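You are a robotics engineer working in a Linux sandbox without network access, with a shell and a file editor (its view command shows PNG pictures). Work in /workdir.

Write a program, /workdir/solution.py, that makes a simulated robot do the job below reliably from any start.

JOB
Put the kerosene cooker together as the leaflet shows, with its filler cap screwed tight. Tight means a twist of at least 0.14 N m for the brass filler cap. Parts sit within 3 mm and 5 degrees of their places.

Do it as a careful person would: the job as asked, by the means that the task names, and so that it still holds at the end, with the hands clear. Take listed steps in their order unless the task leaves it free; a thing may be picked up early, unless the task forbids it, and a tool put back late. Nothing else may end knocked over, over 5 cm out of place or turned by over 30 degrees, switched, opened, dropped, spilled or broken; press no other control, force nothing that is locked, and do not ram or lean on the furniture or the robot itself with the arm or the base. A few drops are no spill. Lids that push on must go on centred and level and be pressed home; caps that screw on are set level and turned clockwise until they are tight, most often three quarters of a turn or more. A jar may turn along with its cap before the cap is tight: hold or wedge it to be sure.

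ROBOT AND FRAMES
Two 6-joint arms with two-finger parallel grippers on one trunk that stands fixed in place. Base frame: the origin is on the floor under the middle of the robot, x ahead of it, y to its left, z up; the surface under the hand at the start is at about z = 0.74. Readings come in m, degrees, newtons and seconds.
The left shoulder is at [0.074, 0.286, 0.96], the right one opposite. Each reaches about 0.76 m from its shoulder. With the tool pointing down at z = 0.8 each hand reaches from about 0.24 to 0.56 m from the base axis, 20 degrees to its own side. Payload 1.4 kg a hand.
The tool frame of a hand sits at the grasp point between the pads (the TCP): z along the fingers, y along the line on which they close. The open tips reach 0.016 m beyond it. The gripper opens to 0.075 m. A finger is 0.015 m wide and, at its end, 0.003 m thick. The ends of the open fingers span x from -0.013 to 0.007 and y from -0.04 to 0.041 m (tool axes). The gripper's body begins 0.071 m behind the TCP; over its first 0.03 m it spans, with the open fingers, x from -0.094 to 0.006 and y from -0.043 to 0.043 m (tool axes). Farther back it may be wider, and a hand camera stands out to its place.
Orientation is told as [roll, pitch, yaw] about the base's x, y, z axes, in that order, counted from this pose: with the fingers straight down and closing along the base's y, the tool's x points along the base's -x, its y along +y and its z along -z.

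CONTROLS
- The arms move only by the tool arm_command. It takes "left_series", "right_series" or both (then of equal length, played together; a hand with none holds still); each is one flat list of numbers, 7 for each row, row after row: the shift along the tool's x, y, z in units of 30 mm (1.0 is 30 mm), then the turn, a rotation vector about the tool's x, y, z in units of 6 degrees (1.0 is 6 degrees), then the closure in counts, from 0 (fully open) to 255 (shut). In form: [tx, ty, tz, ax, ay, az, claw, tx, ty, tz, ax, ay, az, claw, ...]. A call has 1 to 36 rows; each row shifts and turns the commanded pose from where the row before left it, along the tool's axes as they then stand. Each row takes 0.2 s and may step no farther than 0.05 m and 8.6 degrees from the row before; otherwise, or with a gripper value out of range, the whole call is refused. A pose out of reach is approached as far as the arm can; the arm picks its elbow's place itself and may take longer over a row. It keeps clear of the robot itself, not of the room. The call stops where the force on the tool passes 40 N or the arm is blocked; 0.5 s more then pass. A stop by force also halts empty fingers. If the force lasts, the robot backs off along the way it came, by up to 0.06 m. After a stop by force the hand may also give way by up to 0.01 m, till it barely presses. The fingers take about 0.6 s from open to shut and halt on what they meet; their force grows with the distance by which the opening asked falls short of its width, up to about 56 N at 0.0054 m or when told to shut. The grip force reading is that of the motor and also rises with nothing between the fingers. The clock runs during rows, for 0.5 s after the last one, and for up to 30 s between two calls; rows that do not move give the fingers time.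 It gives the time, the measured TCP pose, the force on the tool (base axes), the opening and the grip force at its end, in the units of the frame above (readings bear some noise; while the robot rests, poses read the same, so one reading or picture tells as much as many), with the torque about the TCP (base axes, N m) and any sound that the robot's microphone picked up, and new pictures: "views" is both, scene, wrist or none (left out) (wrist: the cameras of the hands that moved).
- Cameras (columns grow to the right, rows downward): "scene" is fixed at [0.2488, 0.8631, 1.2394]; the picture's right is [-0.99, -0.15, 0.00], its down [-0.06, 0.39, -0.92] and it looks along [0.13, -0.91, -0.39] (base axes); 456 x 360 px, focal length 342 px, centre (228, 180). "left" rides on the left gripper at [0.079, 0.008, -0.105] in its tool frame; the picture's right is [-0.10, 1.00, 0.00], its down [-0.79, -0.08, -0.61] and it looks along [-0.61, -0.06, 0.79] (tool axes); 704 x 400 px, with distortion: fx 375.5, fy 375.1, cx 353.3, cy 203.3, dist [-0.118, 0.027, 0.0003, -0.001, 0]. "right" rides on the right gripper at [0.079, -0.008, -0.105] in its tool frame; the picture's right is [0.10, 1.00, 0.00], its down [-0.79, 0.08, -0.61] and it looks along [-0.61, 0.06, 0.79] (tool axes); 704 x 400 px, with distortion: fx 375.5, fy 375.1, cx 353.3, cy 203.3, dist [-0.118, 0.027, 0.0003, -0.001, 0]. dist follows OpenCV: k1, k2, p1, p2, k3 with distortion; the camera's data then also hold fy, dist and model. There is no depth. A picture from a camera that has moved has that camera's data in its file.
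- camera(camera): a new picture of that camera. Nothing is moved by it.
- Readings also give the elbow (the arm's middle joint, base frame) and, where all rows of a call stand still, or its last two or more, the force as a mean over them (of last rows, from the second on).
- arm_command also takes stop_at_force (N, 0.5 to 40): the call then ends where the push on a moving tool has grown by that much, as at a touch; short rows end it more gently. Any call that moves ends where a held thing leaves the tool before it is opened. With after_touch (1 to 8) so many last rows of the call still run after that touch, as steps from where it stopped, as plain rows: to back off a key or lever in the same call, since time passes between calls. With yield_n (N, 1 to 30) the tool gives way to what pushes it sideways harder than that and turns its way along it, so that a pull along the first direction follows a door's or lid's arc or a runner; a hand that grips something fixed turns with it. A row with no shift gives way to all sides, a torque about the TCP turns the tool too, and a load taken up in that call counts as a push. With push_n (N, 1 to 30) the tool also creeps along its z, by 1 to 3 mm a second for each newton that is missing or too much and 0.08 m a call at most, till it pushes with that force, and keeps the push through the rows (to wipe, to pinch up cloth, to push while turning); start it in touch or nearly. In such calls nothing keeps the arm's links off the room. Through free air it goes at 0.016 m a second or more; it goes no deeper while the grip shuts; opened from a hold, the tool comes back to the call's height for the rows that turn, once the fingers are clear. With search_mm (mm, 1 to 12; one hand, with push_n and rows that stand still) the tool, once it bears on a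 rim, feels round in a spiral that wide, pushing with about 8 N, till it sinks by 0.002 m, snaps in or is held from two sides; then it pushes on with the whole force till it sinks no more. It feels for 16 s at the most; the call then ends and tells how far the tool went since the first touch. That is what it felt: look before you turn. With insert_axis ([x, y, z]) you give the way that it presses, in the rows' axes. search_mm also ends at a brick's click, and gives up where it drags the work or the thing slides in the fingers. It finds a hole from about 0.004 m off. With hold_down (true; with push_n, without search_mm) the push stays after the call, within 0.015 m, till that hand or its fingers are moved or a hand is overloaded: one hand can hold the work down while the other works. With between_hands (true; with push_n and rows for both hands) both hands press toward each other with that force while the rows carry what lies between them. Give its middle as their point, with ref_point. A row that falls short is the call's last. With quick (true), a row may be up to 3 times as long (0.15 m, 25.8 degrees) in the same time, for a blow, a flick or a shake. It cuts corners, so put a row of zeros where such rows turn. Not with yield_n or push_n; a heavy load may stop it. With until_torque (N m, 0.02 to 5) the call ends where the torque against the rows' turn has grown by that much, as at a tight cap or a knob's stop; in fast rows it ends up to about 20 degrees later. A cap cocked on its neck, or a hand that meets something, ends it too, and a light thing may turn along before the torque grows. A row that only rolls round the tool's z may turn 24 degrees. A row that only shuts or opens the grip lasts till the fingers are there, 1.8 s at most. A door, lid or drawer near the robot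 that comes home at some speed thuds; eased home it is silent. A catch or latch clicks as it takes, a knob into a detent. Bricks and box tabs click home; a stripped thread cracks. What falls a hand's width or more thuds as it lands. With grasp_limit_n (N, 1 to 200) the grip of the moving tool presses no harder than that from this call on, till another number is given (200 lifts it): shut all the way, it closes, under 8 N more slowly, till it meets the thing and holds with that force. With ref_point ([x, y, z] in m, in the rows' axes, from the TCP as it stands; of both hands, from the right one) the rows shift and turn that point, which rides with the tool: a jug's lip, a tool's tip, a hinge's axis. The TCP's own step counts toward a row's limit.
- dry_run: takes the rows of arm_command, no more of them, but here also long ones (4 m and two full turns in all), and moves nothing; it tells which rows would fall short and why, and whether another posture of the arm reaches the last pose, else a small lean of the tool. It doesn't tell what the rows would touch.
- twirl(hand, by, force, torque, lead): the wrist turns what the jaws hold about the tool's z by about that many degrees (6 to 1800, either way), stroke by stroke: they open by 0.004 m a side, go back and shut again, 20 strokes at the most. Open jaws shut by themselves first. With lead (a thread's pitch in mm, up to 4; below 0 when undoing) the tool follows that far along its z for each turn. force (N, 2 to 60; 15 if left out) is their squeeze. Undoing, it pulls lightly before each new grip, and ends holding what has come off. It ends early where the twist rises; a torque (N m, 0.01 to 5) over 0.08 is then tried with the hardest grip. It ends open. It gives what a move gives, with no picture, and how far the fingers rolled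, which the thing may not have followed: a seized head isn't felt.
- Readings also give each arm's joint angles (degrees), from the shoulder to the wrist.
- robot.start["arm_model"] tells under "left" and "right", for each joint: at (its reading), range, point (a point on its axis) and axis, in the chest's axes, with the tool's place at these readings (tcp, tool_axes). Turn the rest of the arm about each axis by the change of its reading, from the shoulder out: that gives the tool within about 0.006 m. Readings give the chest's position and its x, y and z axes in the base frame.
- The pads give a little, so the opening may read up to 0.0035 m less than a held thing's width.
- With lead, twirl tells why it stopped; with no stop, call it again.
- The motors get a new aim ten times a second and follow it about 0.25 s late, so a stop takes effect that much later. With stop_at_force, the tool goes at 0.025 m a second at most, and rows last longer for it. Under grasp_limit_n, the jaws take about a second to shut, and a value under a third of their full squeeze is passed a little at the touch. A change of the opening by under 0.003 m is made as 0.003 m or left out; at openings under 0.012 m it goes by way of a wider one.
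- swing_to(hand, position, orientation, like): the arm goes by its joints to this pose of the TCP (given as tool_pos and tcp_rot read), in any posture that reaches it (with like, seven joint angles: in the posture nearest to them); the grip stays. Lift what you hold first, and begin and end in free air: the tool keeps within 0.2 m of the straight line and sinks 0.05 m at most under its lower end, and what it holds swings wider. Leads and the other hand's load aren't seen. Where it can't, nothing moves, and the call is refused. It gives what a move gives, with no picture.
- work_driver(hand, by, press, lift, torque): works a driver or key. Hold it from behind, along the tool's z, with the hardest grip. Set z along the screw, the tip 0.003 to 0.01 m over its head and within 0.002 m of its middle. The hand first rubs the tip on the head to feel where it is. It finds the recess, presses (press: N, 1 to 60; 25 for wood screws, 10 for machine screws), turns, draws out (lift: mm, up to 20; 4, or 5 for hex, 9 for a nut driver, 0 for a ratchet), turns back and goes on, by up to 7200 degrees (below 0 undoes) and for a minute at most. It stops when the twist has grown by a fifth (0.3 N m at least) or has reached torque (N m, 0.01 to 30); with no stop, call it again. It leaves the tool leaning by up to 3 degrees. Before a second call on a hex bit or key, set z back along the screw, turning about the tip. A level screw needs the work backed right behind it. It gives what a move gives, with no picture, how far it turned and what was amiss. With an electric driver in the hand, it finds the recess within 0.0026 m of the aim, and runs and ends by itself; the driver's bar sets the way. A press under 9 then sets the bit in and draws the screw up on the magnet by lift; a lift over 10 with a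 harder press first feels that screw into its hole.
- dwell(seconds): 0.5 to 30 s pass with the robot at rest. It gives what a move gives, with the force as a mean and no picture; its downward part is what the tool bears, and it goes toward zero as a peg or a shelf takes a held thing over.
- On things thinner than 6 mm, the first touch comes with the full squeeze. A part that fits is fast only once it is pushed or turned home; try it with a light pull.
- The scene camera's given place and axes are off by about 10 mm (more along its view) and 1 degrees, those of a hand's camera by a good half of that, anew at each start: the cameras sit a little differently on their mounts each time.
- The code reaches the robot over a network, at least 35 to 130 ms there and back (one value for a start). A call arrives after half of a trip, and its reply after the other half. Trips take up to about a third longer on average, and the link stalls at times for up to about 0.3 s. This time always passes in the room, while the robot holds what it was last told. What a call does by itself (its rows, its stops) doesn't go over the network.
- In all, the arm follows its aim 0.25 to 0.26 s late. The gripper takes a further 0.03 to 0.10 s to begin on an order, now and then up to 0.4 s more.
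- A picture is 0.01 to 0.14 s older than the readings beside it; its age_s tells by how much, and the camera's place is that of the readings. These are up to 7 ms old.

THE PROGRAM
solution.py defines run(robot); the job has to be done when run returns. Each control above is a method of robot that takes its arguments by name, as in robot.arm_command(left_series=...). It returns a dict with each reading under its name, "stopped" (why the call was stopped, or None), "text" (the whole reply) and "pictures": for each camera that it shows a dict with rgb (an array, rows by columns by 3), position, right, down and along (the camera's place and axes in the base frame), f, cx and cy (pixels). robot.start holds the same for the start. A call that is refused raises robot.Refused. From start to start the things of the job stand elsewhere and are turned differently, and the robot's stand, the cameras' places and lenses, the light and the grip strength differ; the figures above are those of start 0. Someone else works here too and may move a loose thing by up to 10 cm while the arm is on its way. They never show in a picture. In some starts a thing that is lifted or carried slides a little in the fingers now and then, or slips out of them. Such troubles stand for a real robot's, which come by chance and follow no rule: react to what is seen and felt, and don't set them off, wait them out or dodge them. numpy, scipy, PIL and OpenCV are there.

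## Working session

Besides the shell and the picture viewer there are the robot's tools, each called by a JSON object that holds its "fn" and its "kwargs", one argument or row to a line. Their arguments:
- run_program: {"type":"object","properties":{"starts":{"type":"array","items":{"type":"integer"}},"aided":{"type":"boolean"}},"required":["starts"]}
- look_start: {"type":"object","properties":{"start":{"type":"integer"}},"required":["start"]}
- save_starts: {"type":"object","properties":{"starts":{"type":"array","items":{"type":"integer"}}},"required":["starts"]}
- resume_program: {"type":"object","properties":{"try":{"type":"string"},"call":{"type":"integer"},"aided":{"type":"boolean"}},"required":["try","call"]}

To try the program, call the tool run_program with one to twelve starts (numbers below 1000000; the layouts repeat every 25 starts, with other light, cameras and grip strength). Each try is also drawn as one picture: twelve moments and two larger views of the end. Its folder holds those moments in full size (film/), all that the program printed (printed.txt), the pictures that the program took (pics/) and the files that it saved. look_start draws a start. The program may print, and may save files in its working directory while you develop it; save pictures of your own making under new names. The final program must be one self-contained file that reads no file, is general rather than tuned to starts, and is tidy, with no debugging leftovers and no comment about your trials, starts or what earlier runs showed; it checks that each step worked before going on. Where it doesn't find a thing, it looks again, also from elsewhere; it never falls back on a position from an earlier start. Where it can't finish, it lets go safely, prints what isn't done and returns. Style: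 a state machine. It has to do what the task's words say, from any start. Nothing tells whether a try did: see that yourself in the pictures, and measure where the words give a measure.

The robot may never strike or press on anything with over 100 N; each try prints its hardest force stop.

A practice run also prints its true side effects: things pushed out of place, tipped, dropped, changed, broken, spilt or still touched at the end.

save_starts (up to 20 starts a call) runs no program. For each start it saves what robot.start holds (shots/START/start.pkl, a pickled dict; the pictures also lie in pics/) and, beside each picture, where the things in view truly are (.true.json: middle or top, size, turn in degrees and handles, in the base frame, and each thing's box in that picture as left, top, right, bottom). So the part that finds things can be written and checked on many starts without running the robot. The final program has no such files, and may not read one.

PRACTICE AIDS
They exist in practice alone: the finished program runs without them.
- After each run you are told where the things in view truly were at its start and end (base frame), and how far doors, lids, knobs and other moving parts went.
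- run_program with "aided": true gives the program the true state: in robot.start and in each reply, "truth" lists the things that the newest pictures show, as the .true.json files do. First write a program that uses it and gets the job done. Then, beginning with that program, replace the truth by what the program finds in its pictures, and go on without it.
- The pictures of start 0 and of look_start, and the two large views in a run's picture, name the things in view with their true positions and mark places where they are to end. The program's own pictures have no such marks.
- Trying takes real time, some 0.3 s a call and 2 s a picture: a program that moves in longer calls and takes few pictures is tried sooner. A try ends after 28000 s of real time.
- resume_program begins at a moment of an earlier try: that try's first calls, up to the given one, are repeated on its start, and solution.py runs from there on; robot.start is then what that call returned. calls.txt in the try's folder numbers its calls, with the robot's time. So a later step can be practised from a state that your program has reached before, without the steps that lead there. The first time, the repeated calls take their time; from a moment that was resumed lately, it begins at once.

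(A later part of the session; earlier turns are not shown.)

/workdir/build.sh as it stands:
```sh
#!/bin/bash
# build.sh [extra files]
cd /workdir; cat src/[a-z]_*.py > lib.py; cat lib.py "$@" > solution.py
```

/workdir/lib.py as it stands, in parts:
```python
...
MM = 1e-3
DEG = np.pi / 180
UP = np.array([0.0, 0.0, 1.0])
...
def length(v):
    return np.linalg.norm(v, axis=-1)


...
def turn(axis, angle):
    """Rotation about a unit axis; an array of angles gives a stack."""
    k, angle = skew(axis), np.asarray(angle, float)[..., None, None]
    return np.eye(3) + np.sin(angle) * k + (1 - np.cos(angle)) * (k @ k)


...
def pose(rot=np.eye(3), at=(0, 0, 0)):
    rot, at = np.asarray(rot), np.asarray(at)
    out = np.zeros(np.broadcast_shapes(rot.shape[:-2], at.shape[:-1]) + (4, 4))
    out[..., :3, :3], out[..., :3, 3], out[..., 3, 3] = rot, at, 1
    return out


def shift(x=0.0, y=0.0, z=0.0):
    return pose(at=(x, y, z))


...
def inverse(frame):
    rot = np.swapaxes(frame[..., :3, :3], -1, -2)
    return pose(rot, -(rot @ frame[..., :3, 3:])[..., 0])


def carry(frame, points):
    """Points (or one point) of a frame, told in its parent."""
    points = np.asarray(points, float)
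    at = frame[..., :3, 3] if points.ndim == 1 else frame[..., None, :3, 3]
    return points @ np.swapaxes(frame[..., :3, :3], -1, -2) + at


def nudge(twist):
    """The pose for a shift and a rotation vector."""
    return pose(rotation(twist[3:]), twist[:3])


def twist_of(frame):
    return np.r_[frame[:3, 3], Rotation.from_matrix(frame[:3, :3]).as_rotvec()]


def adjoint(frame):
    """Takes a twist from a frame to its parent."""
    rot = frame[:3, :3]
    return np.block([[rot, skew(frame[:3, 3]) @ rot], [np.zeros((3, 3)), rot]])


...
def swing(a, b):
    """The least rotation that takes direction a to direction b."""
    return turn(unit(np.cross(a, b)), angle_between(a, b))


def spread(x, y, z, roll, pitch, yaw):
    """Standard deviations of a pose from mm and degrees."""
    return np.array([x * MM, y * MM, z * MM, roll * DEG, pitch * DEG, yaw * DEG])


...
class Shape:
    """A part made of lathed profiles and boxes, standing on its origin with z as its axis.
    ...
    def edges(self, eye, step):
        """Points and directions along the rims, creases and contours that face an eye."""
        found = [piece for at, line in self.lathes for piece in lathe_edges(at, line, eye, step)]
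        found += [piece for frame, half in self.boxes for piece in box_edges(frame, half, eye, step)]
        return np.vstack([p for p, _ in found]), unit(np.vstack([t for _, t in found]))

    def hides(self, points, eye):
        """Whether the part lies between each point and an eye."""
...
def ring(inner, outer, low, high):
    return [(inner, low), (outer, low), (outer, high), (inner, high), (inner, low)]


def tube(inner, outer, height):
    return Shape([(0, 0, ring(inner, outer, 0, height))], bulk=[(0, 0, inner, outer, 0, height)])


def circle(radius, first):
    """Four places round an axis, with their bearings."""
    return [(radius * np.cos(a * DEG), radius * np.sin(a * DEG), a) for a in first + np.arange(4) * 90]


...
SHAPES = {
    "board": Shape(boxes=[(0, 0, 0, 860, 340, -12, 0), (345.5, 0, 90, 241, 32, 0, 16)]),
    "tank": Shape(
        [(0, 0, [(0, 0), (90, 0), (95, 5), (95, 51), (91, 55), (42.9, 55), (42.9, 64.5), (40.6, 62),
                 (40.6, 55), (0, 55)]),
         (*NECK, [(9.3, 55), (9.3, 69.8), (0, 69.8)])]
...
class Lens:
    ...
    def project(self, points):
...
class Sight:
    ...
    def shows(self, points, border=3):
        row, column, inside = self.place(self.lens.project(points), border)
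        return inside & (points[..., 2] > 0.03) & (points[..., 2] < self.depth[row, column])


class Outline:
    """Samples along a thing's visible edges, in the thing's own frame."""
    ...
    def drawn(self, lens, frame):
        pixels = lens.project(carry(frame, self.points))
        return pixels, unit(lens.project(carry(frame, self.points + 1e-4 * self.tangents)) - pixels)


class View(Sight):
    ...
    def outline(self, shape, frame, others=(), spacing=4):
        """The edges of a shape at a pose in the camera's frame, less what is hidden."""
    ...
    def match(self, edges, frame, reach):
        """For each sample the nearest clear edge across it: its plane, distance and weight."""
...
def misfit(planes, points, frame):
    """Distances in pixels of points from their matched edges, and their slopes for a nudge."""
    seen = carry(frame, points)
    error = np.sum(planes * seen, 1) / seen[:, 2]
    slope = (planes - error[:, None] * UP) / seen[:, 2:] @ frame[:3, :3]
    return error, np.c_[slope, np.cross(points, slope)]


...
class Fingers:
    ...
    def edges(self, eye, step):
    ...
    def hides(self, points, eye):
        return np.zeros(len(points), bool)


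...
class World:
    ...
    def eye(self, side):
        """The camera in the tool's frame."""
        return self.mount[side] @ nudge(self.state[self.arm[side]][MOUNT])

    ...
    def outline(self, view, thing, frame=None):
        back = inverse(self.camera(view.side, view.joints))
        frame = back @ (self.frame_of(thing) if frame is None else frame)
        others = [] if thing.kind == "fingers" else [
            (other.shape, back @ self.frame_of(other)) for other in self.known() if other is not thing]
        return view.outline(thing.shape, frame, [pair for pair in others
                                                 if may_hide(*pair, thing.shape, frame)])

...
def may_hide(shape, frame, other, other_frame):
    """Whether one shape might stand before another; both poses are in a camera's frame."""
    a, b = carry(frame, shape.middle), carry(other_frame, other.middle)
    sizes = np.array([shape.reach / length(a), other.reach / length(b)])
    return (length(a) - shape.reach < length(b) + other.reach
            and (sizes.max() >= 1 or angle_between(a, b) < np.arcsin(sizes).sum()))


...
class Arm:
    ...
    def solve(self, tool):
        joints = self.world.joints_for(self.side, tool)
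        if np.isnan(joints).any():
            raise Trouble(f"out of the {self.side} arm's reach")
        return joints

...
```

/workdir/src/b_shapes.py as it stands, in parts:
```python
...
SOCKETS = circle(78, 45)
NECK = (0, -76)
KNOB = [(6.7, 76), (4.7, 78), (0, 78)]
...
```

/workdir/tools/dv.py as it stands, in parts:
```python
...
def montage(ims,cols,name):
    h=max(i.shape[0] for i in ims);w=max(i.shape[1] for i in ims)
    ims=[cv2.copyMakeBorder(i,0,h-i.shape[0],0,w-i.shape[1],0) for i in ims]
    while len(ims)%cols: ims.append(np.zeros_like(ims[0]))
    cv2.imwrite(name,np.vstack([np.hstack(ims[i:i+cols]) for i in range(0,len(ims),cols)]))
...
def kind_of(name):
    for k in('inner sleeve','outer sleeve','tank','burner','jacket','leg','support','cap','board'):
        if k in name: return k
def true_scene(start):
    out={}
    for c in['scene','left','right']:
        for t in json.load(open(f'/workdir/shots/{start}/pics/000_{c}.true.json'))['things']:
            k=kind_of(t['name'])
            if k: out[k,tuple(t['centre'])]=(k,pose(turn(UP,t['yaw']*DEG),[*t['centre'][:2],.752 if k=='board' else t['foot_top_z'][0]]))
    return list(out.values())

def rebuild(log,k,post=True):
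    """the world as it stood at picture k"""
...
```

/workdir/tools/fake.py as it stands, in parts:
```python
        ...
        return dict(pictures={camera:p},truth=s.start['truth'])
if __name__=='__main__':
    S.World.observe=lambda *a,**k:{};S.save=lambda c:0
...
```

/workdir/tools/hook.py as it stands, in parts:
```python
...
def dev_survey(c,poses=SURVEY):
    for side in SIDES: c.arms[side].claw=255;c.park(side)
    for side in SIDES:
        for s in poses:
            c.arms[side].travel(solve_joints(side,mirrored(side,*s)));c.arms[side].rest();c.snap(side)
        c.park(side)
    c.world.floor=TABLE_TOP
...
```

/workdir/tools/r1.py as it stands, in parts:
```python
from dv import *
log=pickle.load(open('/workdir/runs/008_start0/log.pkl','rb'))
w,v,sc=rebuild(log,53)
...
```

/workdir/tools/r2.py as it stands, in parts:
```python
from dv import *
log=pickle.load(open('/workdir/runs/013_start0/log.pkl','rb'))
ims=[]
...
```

View /workdir/v/a.png

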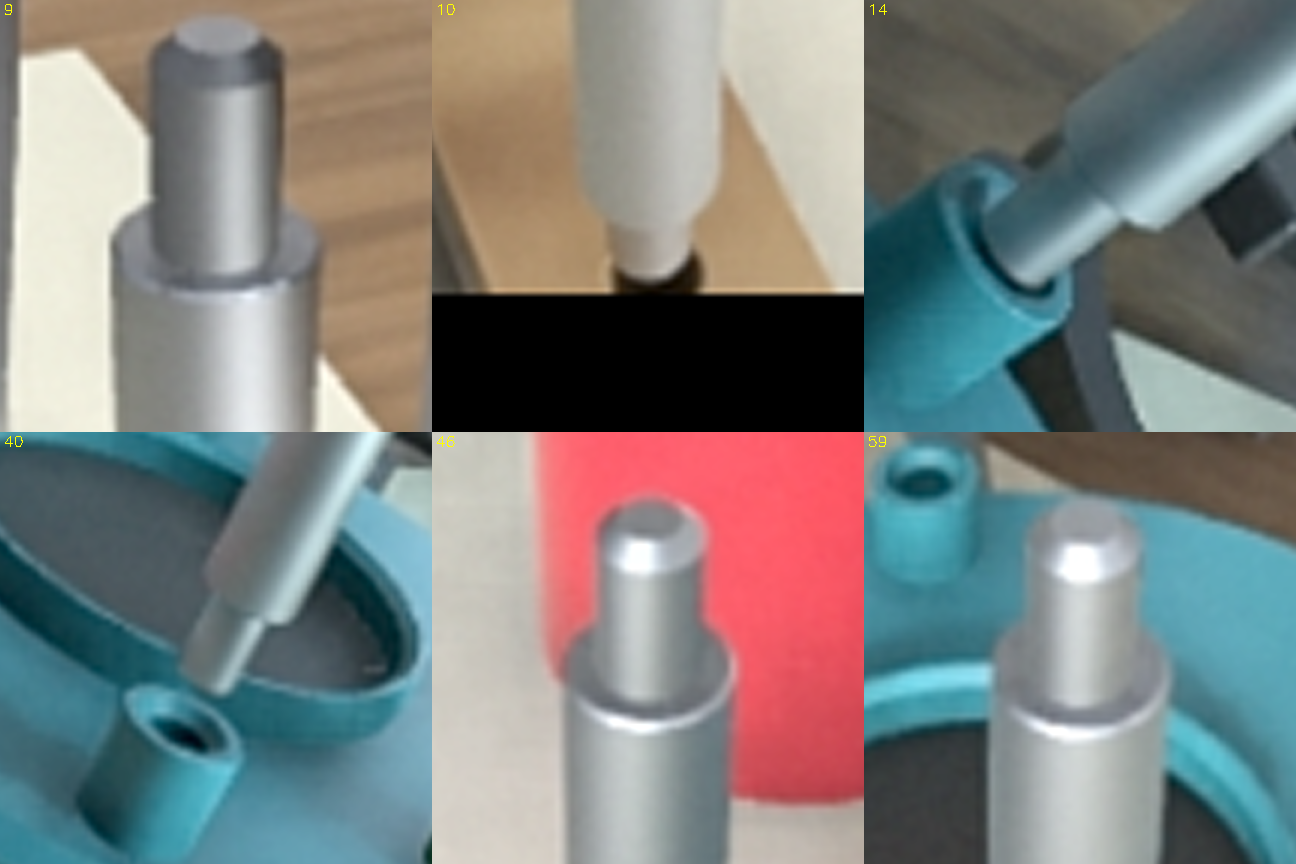

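```bash
cd /workdir/tools && cat > r3.py <<'EOF'
from dv import *
def crop(log,k,pt,size=36,scale=6,ov=False):
    p=log['pics'][k];lens=Lens(p['pic']);uv=lens.project(carry(inverse(p['cam']),pt))
    im=p['pic']['rgb'][...,::-1];M=np.array([[-scale,0,scale*(uv[0]+size)],[0,-scale,scale*(uv[1]+size)]],float)
    im=cv2.warpAffine((255*(im/255.)**.6).astype(np.uint8),M,(int(2*size*scale),int(2*size*scale)),flags=cv2.INTER_CUBIC);cv2.putText(im,str(k),(3,14),0,.5,(0,255,255),1);return im
def fr(log,k,kind,i=0): return [f for kk,f in log['pics'][k]['frames'] if kk==kind][i]
if __name__=='__main__':
    log=pickle.load(open('/workdir/runs/013_start0/log.pkl','rb'));l8=pickle.load(open('/workdir/runs/008_start0/log.pkl','rb'))
    ims=[crop(log,k,carry(fr(log,k,'support'),(0,0,.01)),150,1.5) for k in(66,67)]
    ims+=[crop(l8,k,carry(fr(l8,k,kind),(0,0,.04)),90,2.5) for k,kind in((13,'burner'),(20,'burner'),(33,'inner sleeve'),(46,'outer sleeve'))]
    montage(ims,3,'/workdir/v/a.png')
EOF
OMP_NUM_THREADS=1 python3 r3.py
```

```text
(no output)
```

View /workdir/v/a.png

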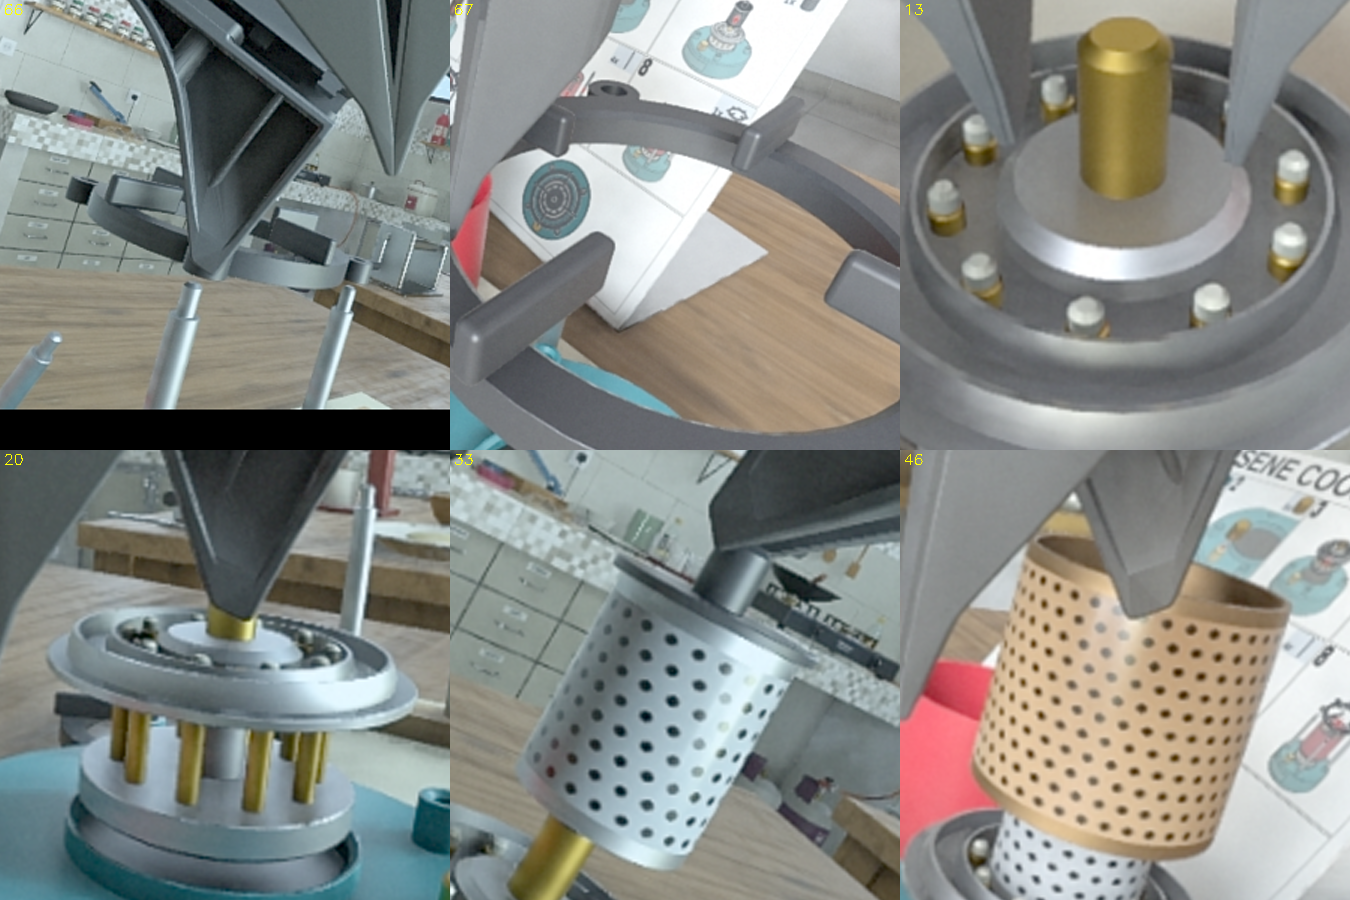

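```bash
cd /workdir/tools && cat > refit.py <<'EOF'
from dv import *
import lib
def S_leg(p): return Shape([(0,0,[(0,0),(p['rb0'],0),(p['rb'],p['zb0']),(p['rb'],p['zb']),(p['r'],p['zb']),(p['r'],p['zt']),(p['rt'],p['zt']),(p['rt'],p['zc']),(p['rc'],p['h']),(0,p['h'])])],bulk=[(0,0,0,6.3,0,147)])
def S_burner(p): return Shape([(0,0,[(0,0),(p['r0'],0),(p['r0'],p['h0']),(p['st'],p['h0']),(p['st'],p['z1']),(p['R'],p['z1']),(p['R'],p['z2']),(p['c2b'],p['z2']),(p['c2o'],p['zc']),(p['c2i'],p['zc']),(p['c2i'],p['z2']),(p['c1b'],p['z2']),(p['c1o'],p['zc1']),(p['c1i'],p['zc1']),(p['c1i'],p['z2']),(p['b0'],p['z2']),(p['b0'],p['zb1']),(p['b1'],p['zb2']),(p['k'],p['zb2']),(p['k'],p['zk']),(p['k2'],p['h']),(0,p['h'])])],bulk=[(0,0,0,52,0,78)])
def S_inner(p): return Shape([(0,0,[(0,0),(p['r'],0),(p['r'],p['z1']),(p['R'],p['z1']),(p['R'],p['z2']),(p['k'],p['z2']),(p['k'],p['zk']),(p['k2'],p['h']),(0,p['h'])])],bulk=[(0,0,0,27,0,78)])
def S_tube(p): return tube(p['ri'],p['ro'],p['h'])
def S_cap(p): return Shape([(0,0,[(0,0),(p['r'],0),(p['r'],p['z']),(p['r2'],p['h']),(0,p['h'])])],bulk=[(0,0,0,13.5,0,20)])
def S_support(p): return Shape([(0,0,ring(p['ri'],p['ro'],0,p['h']))]+[(x,y,[(p['ei'],0),(p['eo'],0),(p['eo'],p['eh']),(p['ei'],p['eh']),(p['ei'],0)]) for x,y,_ in circle(p['S'],45)],[(x,y,a,p['pl'],p['pw'],p['pb'],p['pt']) for x,y,a in circle(p['pr'],0)],bulk=[(0,0,0,80,0,26)])
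def S_tank(p): return Shape([(0,0,[(0,0),(p['r0'],0),(p['R'],p['z0']),(p['R'],p['z1']),(p['r1'],p['H']),(p['mo'],p['H']),(p['mo'],p['mh']),(p['mi'],p['mh2']),(p['mi'],p['H']),(0,p['H'])]),(0,-p['N'],[(p['nr'],p['H']),(p['nr'],p['nh']),(0,p['nh'])])]+[(x,y,[(p['so'],p['H']),(p['so'],p['sh']),(p['s1'],p['sh']),(p['s2'],p['sh2']),(p['s2'],p['H'])]) for x,y,_ in circle(p['S'],45)],bulk=[(0,0,0,95,0,71)])
M={'leg':(S_leg,dict(rb0=3.2,zb0=.5,rb=3.7,zb=14,r=6,zt=133,rt=3.7,zc=145.5,rc=2.3,h=147),147),
'burner':(S_burner,dict(r0=39.6,h0=10,st=6,z1=41.4,R=52.4,z2=44,c2b=46.5,c2o=43.9,zc=51.5,c2i=42.6,c1b=35.5,c1o=32.6,zc1=51.5,c1i=31.3,b0=20.6,zb1=48.8,b1=17.6,zb2=52.2,k=6.7,zk=76,k2=4.7,h=78),78),
'inner sleeve':(S_inner,dict(r=23.8,z1=58.3,R=27.4,z2=60,k=6.7,zk=76,k2=4.7,h=78),78),
'outer sleeve':(S_tube,dict(ri=36.2,ro=38,h=74.5),74.5),'jacket':(S_tube,dict(ri=47.4,ro=49.4,h=90),90),
'cap':(S_cap,dict(r=13.5,z=18.5,r2=12,h=20),20),
'support':(S_support,dict(ri=59.6,ro=71.8,h=12,ei=4.2,eo=9.1,eh=12,S=78,pl=38.7,pw=4.6,pb=12.5,pt=25.5,pr=56.2),26),
'tank':(S_tank,dict(r0=90,R=95,z0=5,z1=51,r1=91,H=55,mo=42.9,mh=64.5,mi=40.6,mh2=62,N=76,nr=9.3,nh=69.8,so=8.4,sh=71.3,s1=6.2,s2=4,sh2=69,S=78),71)}
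def gather(kind,runs,far=.3):
    out=[]
    for run in runs:
        log=pickle.load(open(f'/workdir/runs/{run}/log.pkl','rb'));tk=None
        for k,p in enumerate(log['pics']):
            for t in p['truth'] or []:
                if kind_of(t['name'])=='tank': tk=pose(turn(UP,t['yaw']*DEG),[*t['centre'][:2],.752])
            if tk is None or k<2: continue
            w,v,_=rebuild(log,k,False);v.maps={}
            E=[f for kk,f in p['frames'] if kk=='tank'][0]@inverse(tk)
            for i,(kk,F) in enumerate(p['frames']):
                if kk!=kind or length(F[:3,3]-p['cam'][:3,3])>far: continue
                m=carry(F,(0,0,M[kind][2]/2e3));T=[(length(carry(E,t['centre'])-m),t) for t in p['truth'] if kind_of(t['name'])==kind]
                if not T: continue
                d,t=min(T,key=lambda x:x[0])
                if d>.007 or t['tilt']>3: continue
                c=np.array([*t['centre'][:2],np.mean(t['foot_top_z'])]);F=pose(at=carry(E,c)-m)@F if kind!='tank' else F;b=inverse(p['cam'])
                if t['tilt']==0: F=pose(at=carry(F,(0,0,M[kind][2]/2e3)))@pose(swing(F[:3,2],UP)@F[:3,:3])@shift(z=-M[kind][2]/2e3)
                out.append(dict(view=v,F=b@F,F0=b@F,others=[(SHAPES[k2],b@f) for j,(k2,f) in enumerate(p['frames']) if j!=i and may_hide(SHAPES[k2],b@f,SHAPES[kind],b@F)],tilt=t['tilt'],name=(run,k)))
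    return out
def fit(kind,runs,far=.3,most=45):
    make,p,H=M[kind];p=dict(p);p0=np.array(list(p.values()));D=gather(kind,runs,far);D=D[::max(1,len(D)//most+(len(D)%most>0))];names=list(p);n=len(names)
    for reach in(5,4,3,3,2,2,2):
        sh=make(p);shs=[make({**p,k:p[k]+1e-4}) for k in names];A=np.eye(n)/1.5**2;g=(np.array(list(p.values()))-p0)/1.5**2;back=[];Q=[]
        for d in D:
            v,F=d['view'],d['F'];eye=inverse(F)[:3,3];step=max(3*length(eye-sh.middle)/375,.7*MM);X,T=sh.edges(eye,step);k=np.nonzero(v.shows(carry(F,X)))[0]
            for o,pl in [(sh,F)]+d['others']: k=k[~o.hides(carry(inverse(pl)@F,X[k]),inverse(pl)[:3,3])]
            if len(k)<20: back.append(None);continue
            N,off,ww=v.match(Outline(X[k],T[k]),F,reach);r,J=misfit(N,X[k],F);Js=np.zeros((len(k),n))
            for j,s in enumerate(shs):
                X2=s.edges(eye,step)[0]
                if len(X2)==len(X): Js[:,j]=np.sum(J[:,:3]*(X2[k]-X[k]),1)/1e-4
            Q.append((ww*(abs(r)<.7)).mean());W=ww/(1+(r/(.3*reach))**2)/.4**2*min(.5,60/len(k))
            Ad=adjoint(shift(z=-H/2e3));Pi=Ad.T@np.diag(1/spread(.5,.5,.5,*[.3+.6*(d['tilt']>0)]*2,1)**2)@Ad;e=twist_of(inverse(d['F0'])@F)
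            Hi=np.linalg.inv(J.T*W@J+Pi);B=Js.T*W@J;gc=J.T@(W*r)+Pi@e
            A+=Js.T*W@Js-B@Hi@B.T;g+=Js.T@(W*r)-B@Hi@gc;back.append((Hi,B,gc))
        dp=-np.linalg.solve(A,g)
        for k,x in zip(names,dp): p[k]+=x
        for d,b in zip(D,back):
            if b: d['F']=d['F']@nudge(-b[0]@(b[2]+b[1].T@dp))
    sd=np.sqrt(np.diag(np.linalg.inv(A)));print(kind,len(D),'q%.2f'%np.mean(Q),' '.join(f'{k}={p[k]:.2f}({s:.2f})' for k,s in zip(names,sd)))
    return make(p),D
if __name__=='__main__':
    R={'leg':['013_start0'],'support':['013_start0'],'cap':['009_start0','012_start0'],'tank':['013_start0','009_start0']}
    ims=[]
    for kind in sys.argv[1:]:
        sh,D=fit(kind,R.get(kind,['008_start0']))
        D=[d for d in D if len(d['view'].outline(sh,d['F'],d['others']))>40]
        for d in D[1::max(1,len(D)//3)][:3]:
            v=d['view'];e=v.outline(sh,d['F'],d['others'],3);uv,_=e.drawn(v.lens,d['F']);c=(uv.min(0)+uv.max(0))/2;s=420/(np.ptp(uv,axis=0).max()+10)
            Mx=np.array([[-s,0,s*c[0]+210],[0,-s,s*c[1]+210]]);im=cv2.warpAffine((255*(v.colour[...,::-1].clip(0,255)/255)**.7).astype(np.uint8),Mx,(420,420),flags=cv2.INTER_CUBIC)
            for u in uv@Mx[:,:2].T+Mx[:,2]: cv2.circle(im,(int(u[0]*8),int(u[1]*8)),7,(0,255,0),-1,cv2.LINE_AA,3)
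            ims.append(im)
    montage(ims,3,'/workdir/v/a.png')
EOF
export OMP_NUM_THREADS=1; (time python3 refit.py "outer sleeve" jacket cap support tank) 2>&1 | head -20; python3 refit.py leg burner "inner sleeve"
```

```text
outer sleeve 17 q0.63 ri=36.21(0.06) ro=38.29(0.06) h=74.19(0.20)
jacket 12 q0.71 ri=47.72(0.04) ro=49.49(0.04) h=89.86(0.09)
cap 23 q0.85 r=13.50(0.02) z=18.15(0.05) r2=12.00(0.02) h=19.97(0.05)
support 7 q0.65 ri=59.73(0.07) ro=71.56(0.08) h=12.75(0.05) ei=4.69(0.06) eo=9.25(0.05) eh=12.70(0.07) S=77.53(0.10) pl=38.98(0.10) pw=4.87(0.05) pb=13.34(0.08) pt=26.05(0.07) pr=55.77(0.08)
tank 25 q0.79 r0=89.57(0.27) R=94.99(0.07) z0=4.90(0.18) z1=51.00(0.15) r1=90.97(0.07) H=55.11(0.14) mo=42.88(0.05) mh=64.12(0.14) mi=40.69(0.05) mh2=62.09(0.14) N=76.10(0.09) nr=9.38(0.04) nh=70.01(0.15) so=8.44(0.02) sh=71.07(0.14) s1=6.23(0.04) s2=4.25(0.06) sh2=68.99(0.15) S=77.95(0.07)

real	0m11.997s
user	0m11.620s
sys	0m0.358s
leg 33 q0.78 rb0=2.50(0.73) zb0=0.61(0.23) rb=3.64(0.06) zb=14.10(0.17) r=6.45(0.01) zt=133.36(0.15) rt=3.95(0.02) zc=145.69(0.15) rc=2.26(0.04) h=147.31(0.14)
burner 25 q0.72 r0=39.80(0.05) h0=10.02(0.11) st=5.57(0.16) z1=40.99(0.10) R=51.89(0.04) z2=43.64(0.09) c2b=46.10(0.05) c2o=43.06(0.59) zc=51.17(1.40) c2i=43.57(0.06) c1b=35.14(0.04) c1o=32.60(0.03) zc1=50.75(0.09) c1i=32.60(0.03) b0=20.45(0.04) zb1=48.79(0.10) b1=17.48(0.04) zb2=51.99(0.10) k=6.85(0.04) zk=75.80(0.14) k2=4.95(0.09) h=77.95(0.12)
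inner sleeve 26 q0.67 r=23.72(0.03) z1=59.20(0.09) R=27.40(0.04) z2=59.28(0.08) k=6.89(0.02) zk=75.72(0.10) k2=4.75(0.07) h=77.62(0.10)
```

View /workdir/v/a.png

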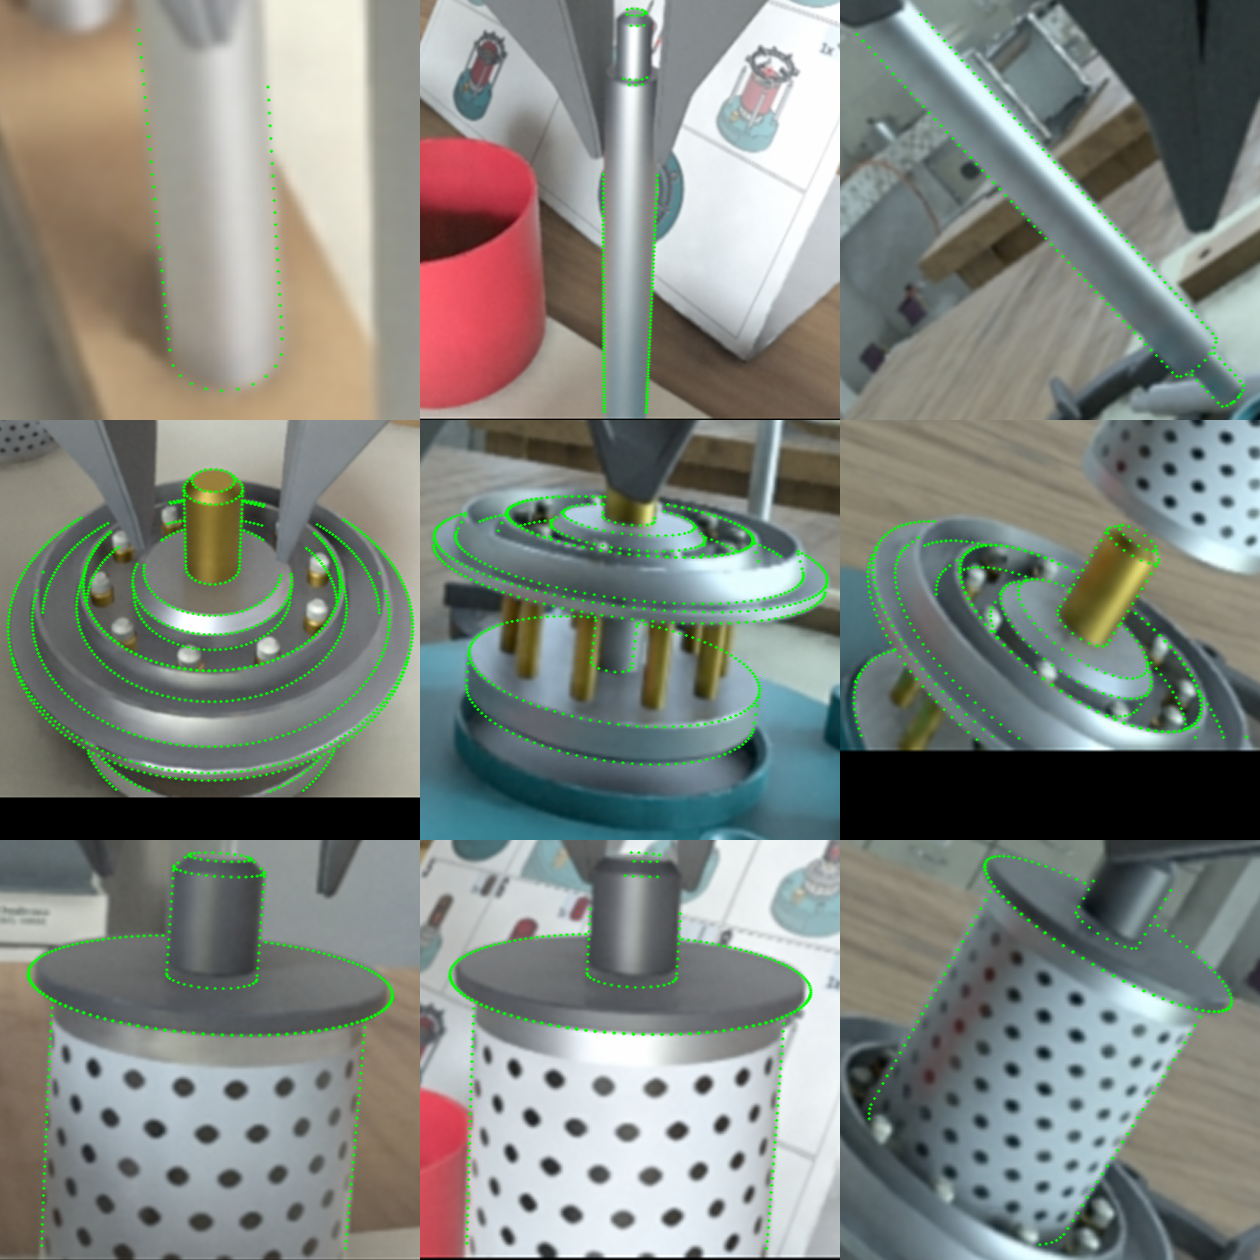

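```bash
cd /workdir/tools && python3 - <<'EOF'
s=open('refit.py').read()
s=s.replace("dict(r0=39.6,h0=10,st=6,z1=41.4,R=52.4,z2=44,c2b=46.5,c2o=43.9,zc=51.5,c2i=42.6,c1b=35.5,c1o=32.6,zc1=51.5,c1i=31.3,b0=20.6,zb1=48.8,b1=17.6,zb2=52.2,k=6.7,zk=76,k2=4.7,h=78)","dict(r0=39.8,h0=10,st=5.6,z1=41,R=52,z2=44,c2b=46.1,c2o=43.6,zc=51,c1b=35.2,c1o=32.6,zc1=51,b0=20.5,zb1=49,b1=17.5,zb2=52,k=6.9,zk=76,k2=5,h=78)")
s=s.replace("(p['c2i'],p['zc']),(p['c2i'],p['z2'])","(p['c2o'],p['z2'])").replace("(p['c1i'],p['zc1']),(p['c1i'],p['z2'])","(p['c1o'],p['z2'])")
s=s.replace("dict(r=23.8,z1=58.3,R=27.4,z2=60,k=6.7,zk=76,k2=4.7,h=78)","dict(r=23.6,z1=58,R=27,z2=61,k=6.9,zk=76,k2=5,h=78)").replace("in(5,4,3,3,2,2,2)","in(3,3,2,2,2,2)")
open('refit.py','w').write(s)
EOF
OMP_NUM_THREADS=1 python3 refit.py burner "inner sleeve" support
```

```text
burner 25 q0.73 r0=39.80(0.05) h0=9.97(0.11) st=5.40(0.16) z1=40.77(0.10) R=51.74(0.04) z2=43.79(0.10) c2b=46.25(0.05) c2o=43.39(0.04) zc=50.76(0.09) c1b=35.25(0.04) c1o=32.61(0.03) zc1=50.71(0.10) b0=20.46(0.04) zb1=48.73(0.11) b1=17.51(0.04) zb2=51.94(0.10) k=6.86(0.05) zk=75.72(0.15) k2=4.95(0.09) h=77.85(0.13)
inner sleeve 26 q0.75 r=23.72(0.03) z1=58.17(0.06) R=26.67(0.03) z2=60.92(0.06) k=6.89(0.02) zk=75.98(0.07) k2=4.99(0.06) h=78.00(0.07)
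support 7 q0.66 ri=59.72(0.07) ro=71.57(0.08) h=12.74(0.05) ei=4.69(0.06) eo=9.25(0.05) eh=12.68(0.07) S=77.54(0.10) pl=38.76(0.11) pw=4.89(0.05) pb=13.35(0.07) pt=26.06(0.07) pr=55.92(0.08)
```

View /workdir/v/a.png

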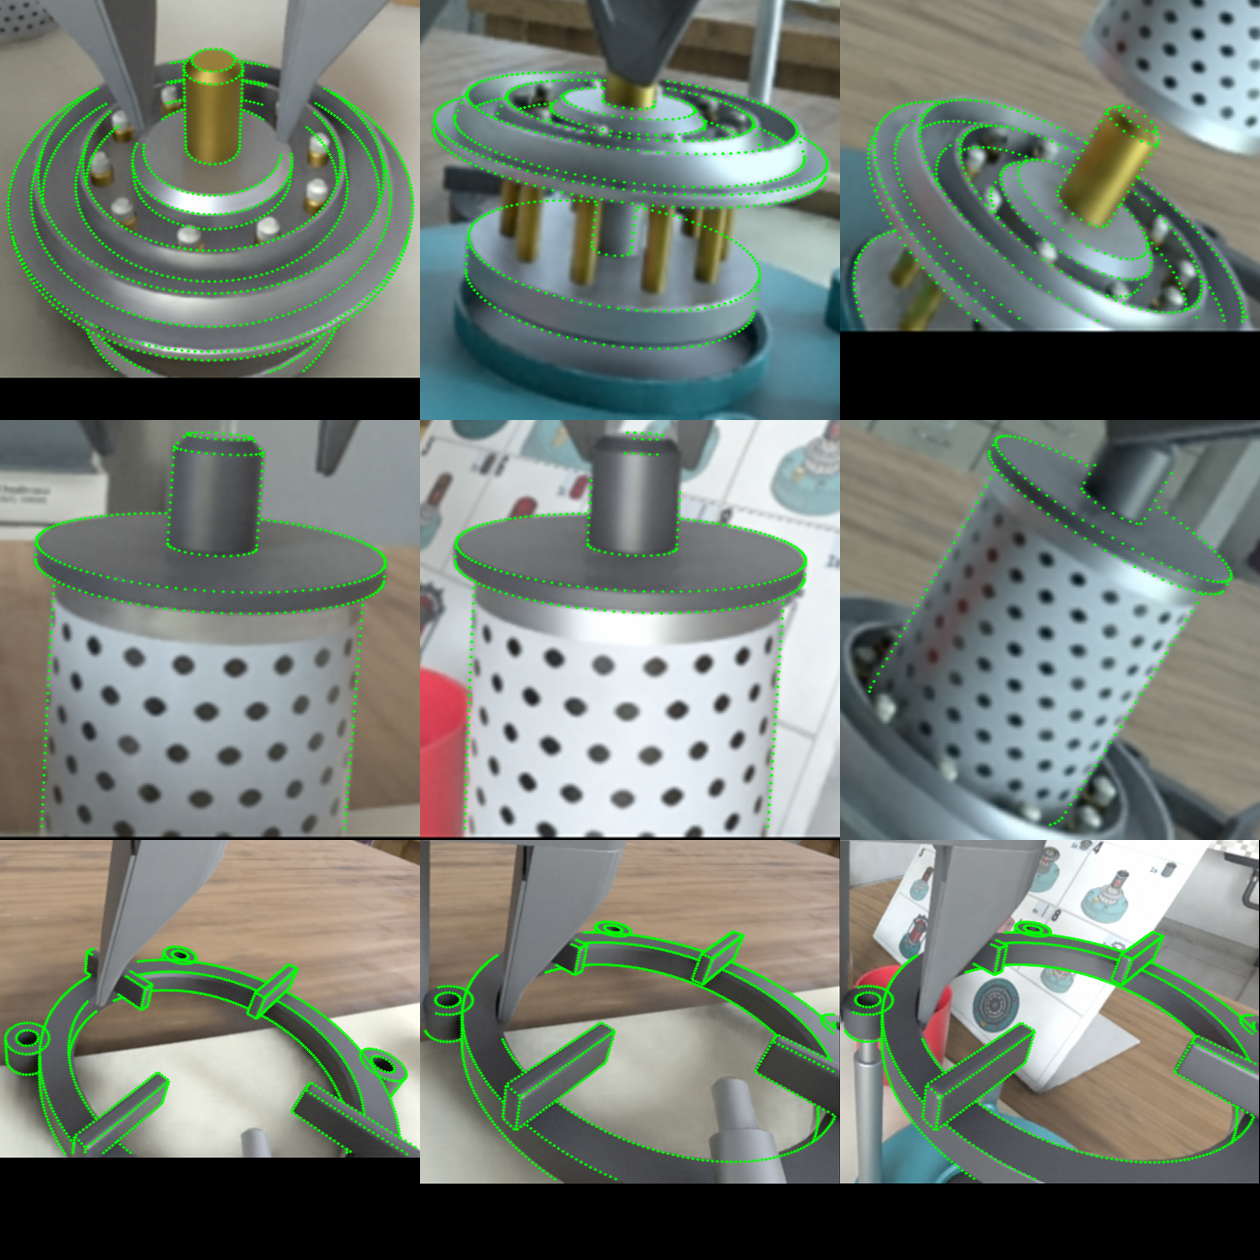

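```bash
cd /workdir && python3 - <<'EOF'
s=open('src/b_shapes.py').read()
a=s.index("KNOB = ")
s=s[:a]+'''KNOB = [(6.9, 76), (5, 78), (0, 78)]
SHAPES = {
    "board": Shape(boxes=[(0, 0, 0, 860, 340, -12, 0), (345.5, 0, 90, 241, 32, 0, 16)]),
    "tank": Shape(
        [(0, 0, [(0, 0), (90, 0), (95, 5), (95, 51), (91, 55), (42.9, 55), (42.9, 64.1), (40.7, 62),
                 (40.7, 55), (0, 55)]),
         (*NECK, [(9.4, 55), (9.4, 70), (0, 70)])]
        + [(x, y, [(8.4, 55), (8.4, 71), (6.2, 71), (4.2, 69), (4.2, 55)]) for x, y, _ in SOCKETS],
        bulk=[(0, 0, 0, 95, 0, 55), (0, 0, 40.7, 43, 55, 64), (*NECK, 0, 9.4, 55, 70)]
        + [(x, y, 0, 8.4, 55, 71) for x, y, _ in SOCKETS]),
    "cap": Shape([(0, 0, [(0, 0), (13.5, 0), (13.5, 18.2), (12, 20), (0, 20)])],
                 bulk=[(0, 0, 0, 13.5, 0, 20)]),
    "burner": Shape(
        [(0, 0, [(0, 0), (39.8, 0), (39.8, 10), (0, 10)]),
         (0, 0, [(0, 41), (51.8, 41), (51.8, 44), (46.2, 44), (43.4, 51), (43.4, 44), (35.2, 44),
                 (32.6, 51), (32.6, 44), (20.5, 44), (20.5, 49), (17.5, 52), (6.9, 52)] + KNOB)],
        bulk=[(0, 0, 0, 39.8, 0, 40), (0, 0, 0, 52, 40, 44), (0, 0, 0, 44, 44, 52),
              (0, 0, 0, 6.9, 52, 78)]),
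    "inner sleeve": Shape(
        [(0, 0, [(0, 0), (23.7, 0), (23.7, 58), (26.7, 58), (26.7, 61), (6.9, 61)] + KNOB)],
        bulk=[(0, 0, 0, 23.7, 0, 57), (0, 0, 0, 26.7, 57, 61), (0, 0, 0, 6.9, 61, 78)]),
    "outer sleeve": tube(36.2, 38.3, 74.2),
    "jacket": tube(47.6, 49.5, 90),
    "leg": Shape([(0, 0, [(0, 0), (3.7, 0), (3.7, 14), (6.45, 14), (6.45, 133), (3.9, 133),
                          (3.9, 145.4), (2.3, 147), (0, 147)])],
                 bulk=[(0, 0, 0, 3.9, 0, 147), (0, 0, 0, 6.5, 14, 133)]),
    "support": Shape(
        [(0, 0, ring(60, 72, 0, 12.8))] + [(x, y, ring(4.7, 9.3, 0, 12.8)) for x, y, _ in SOCKETS],
        [(x, y, a, 39, 4.9, 13.2, 26) for x, y, a in circle(56.2, 0)],
        bulk=[(0, 0, 60, 72, 0, 13)] + [(x, y, 0, 9.3, 0, 13) for x, y, _ in SOCKETS]),
}


'''
open('src/b_shapes.py','w').write(s)
EOF
cat > tools/x4.py <<'EOF'
def experiment(c):
    dev_survey(c)
EOF
./build.sh tools/hook.py tools/x4.py
```

```text
(no output)
```

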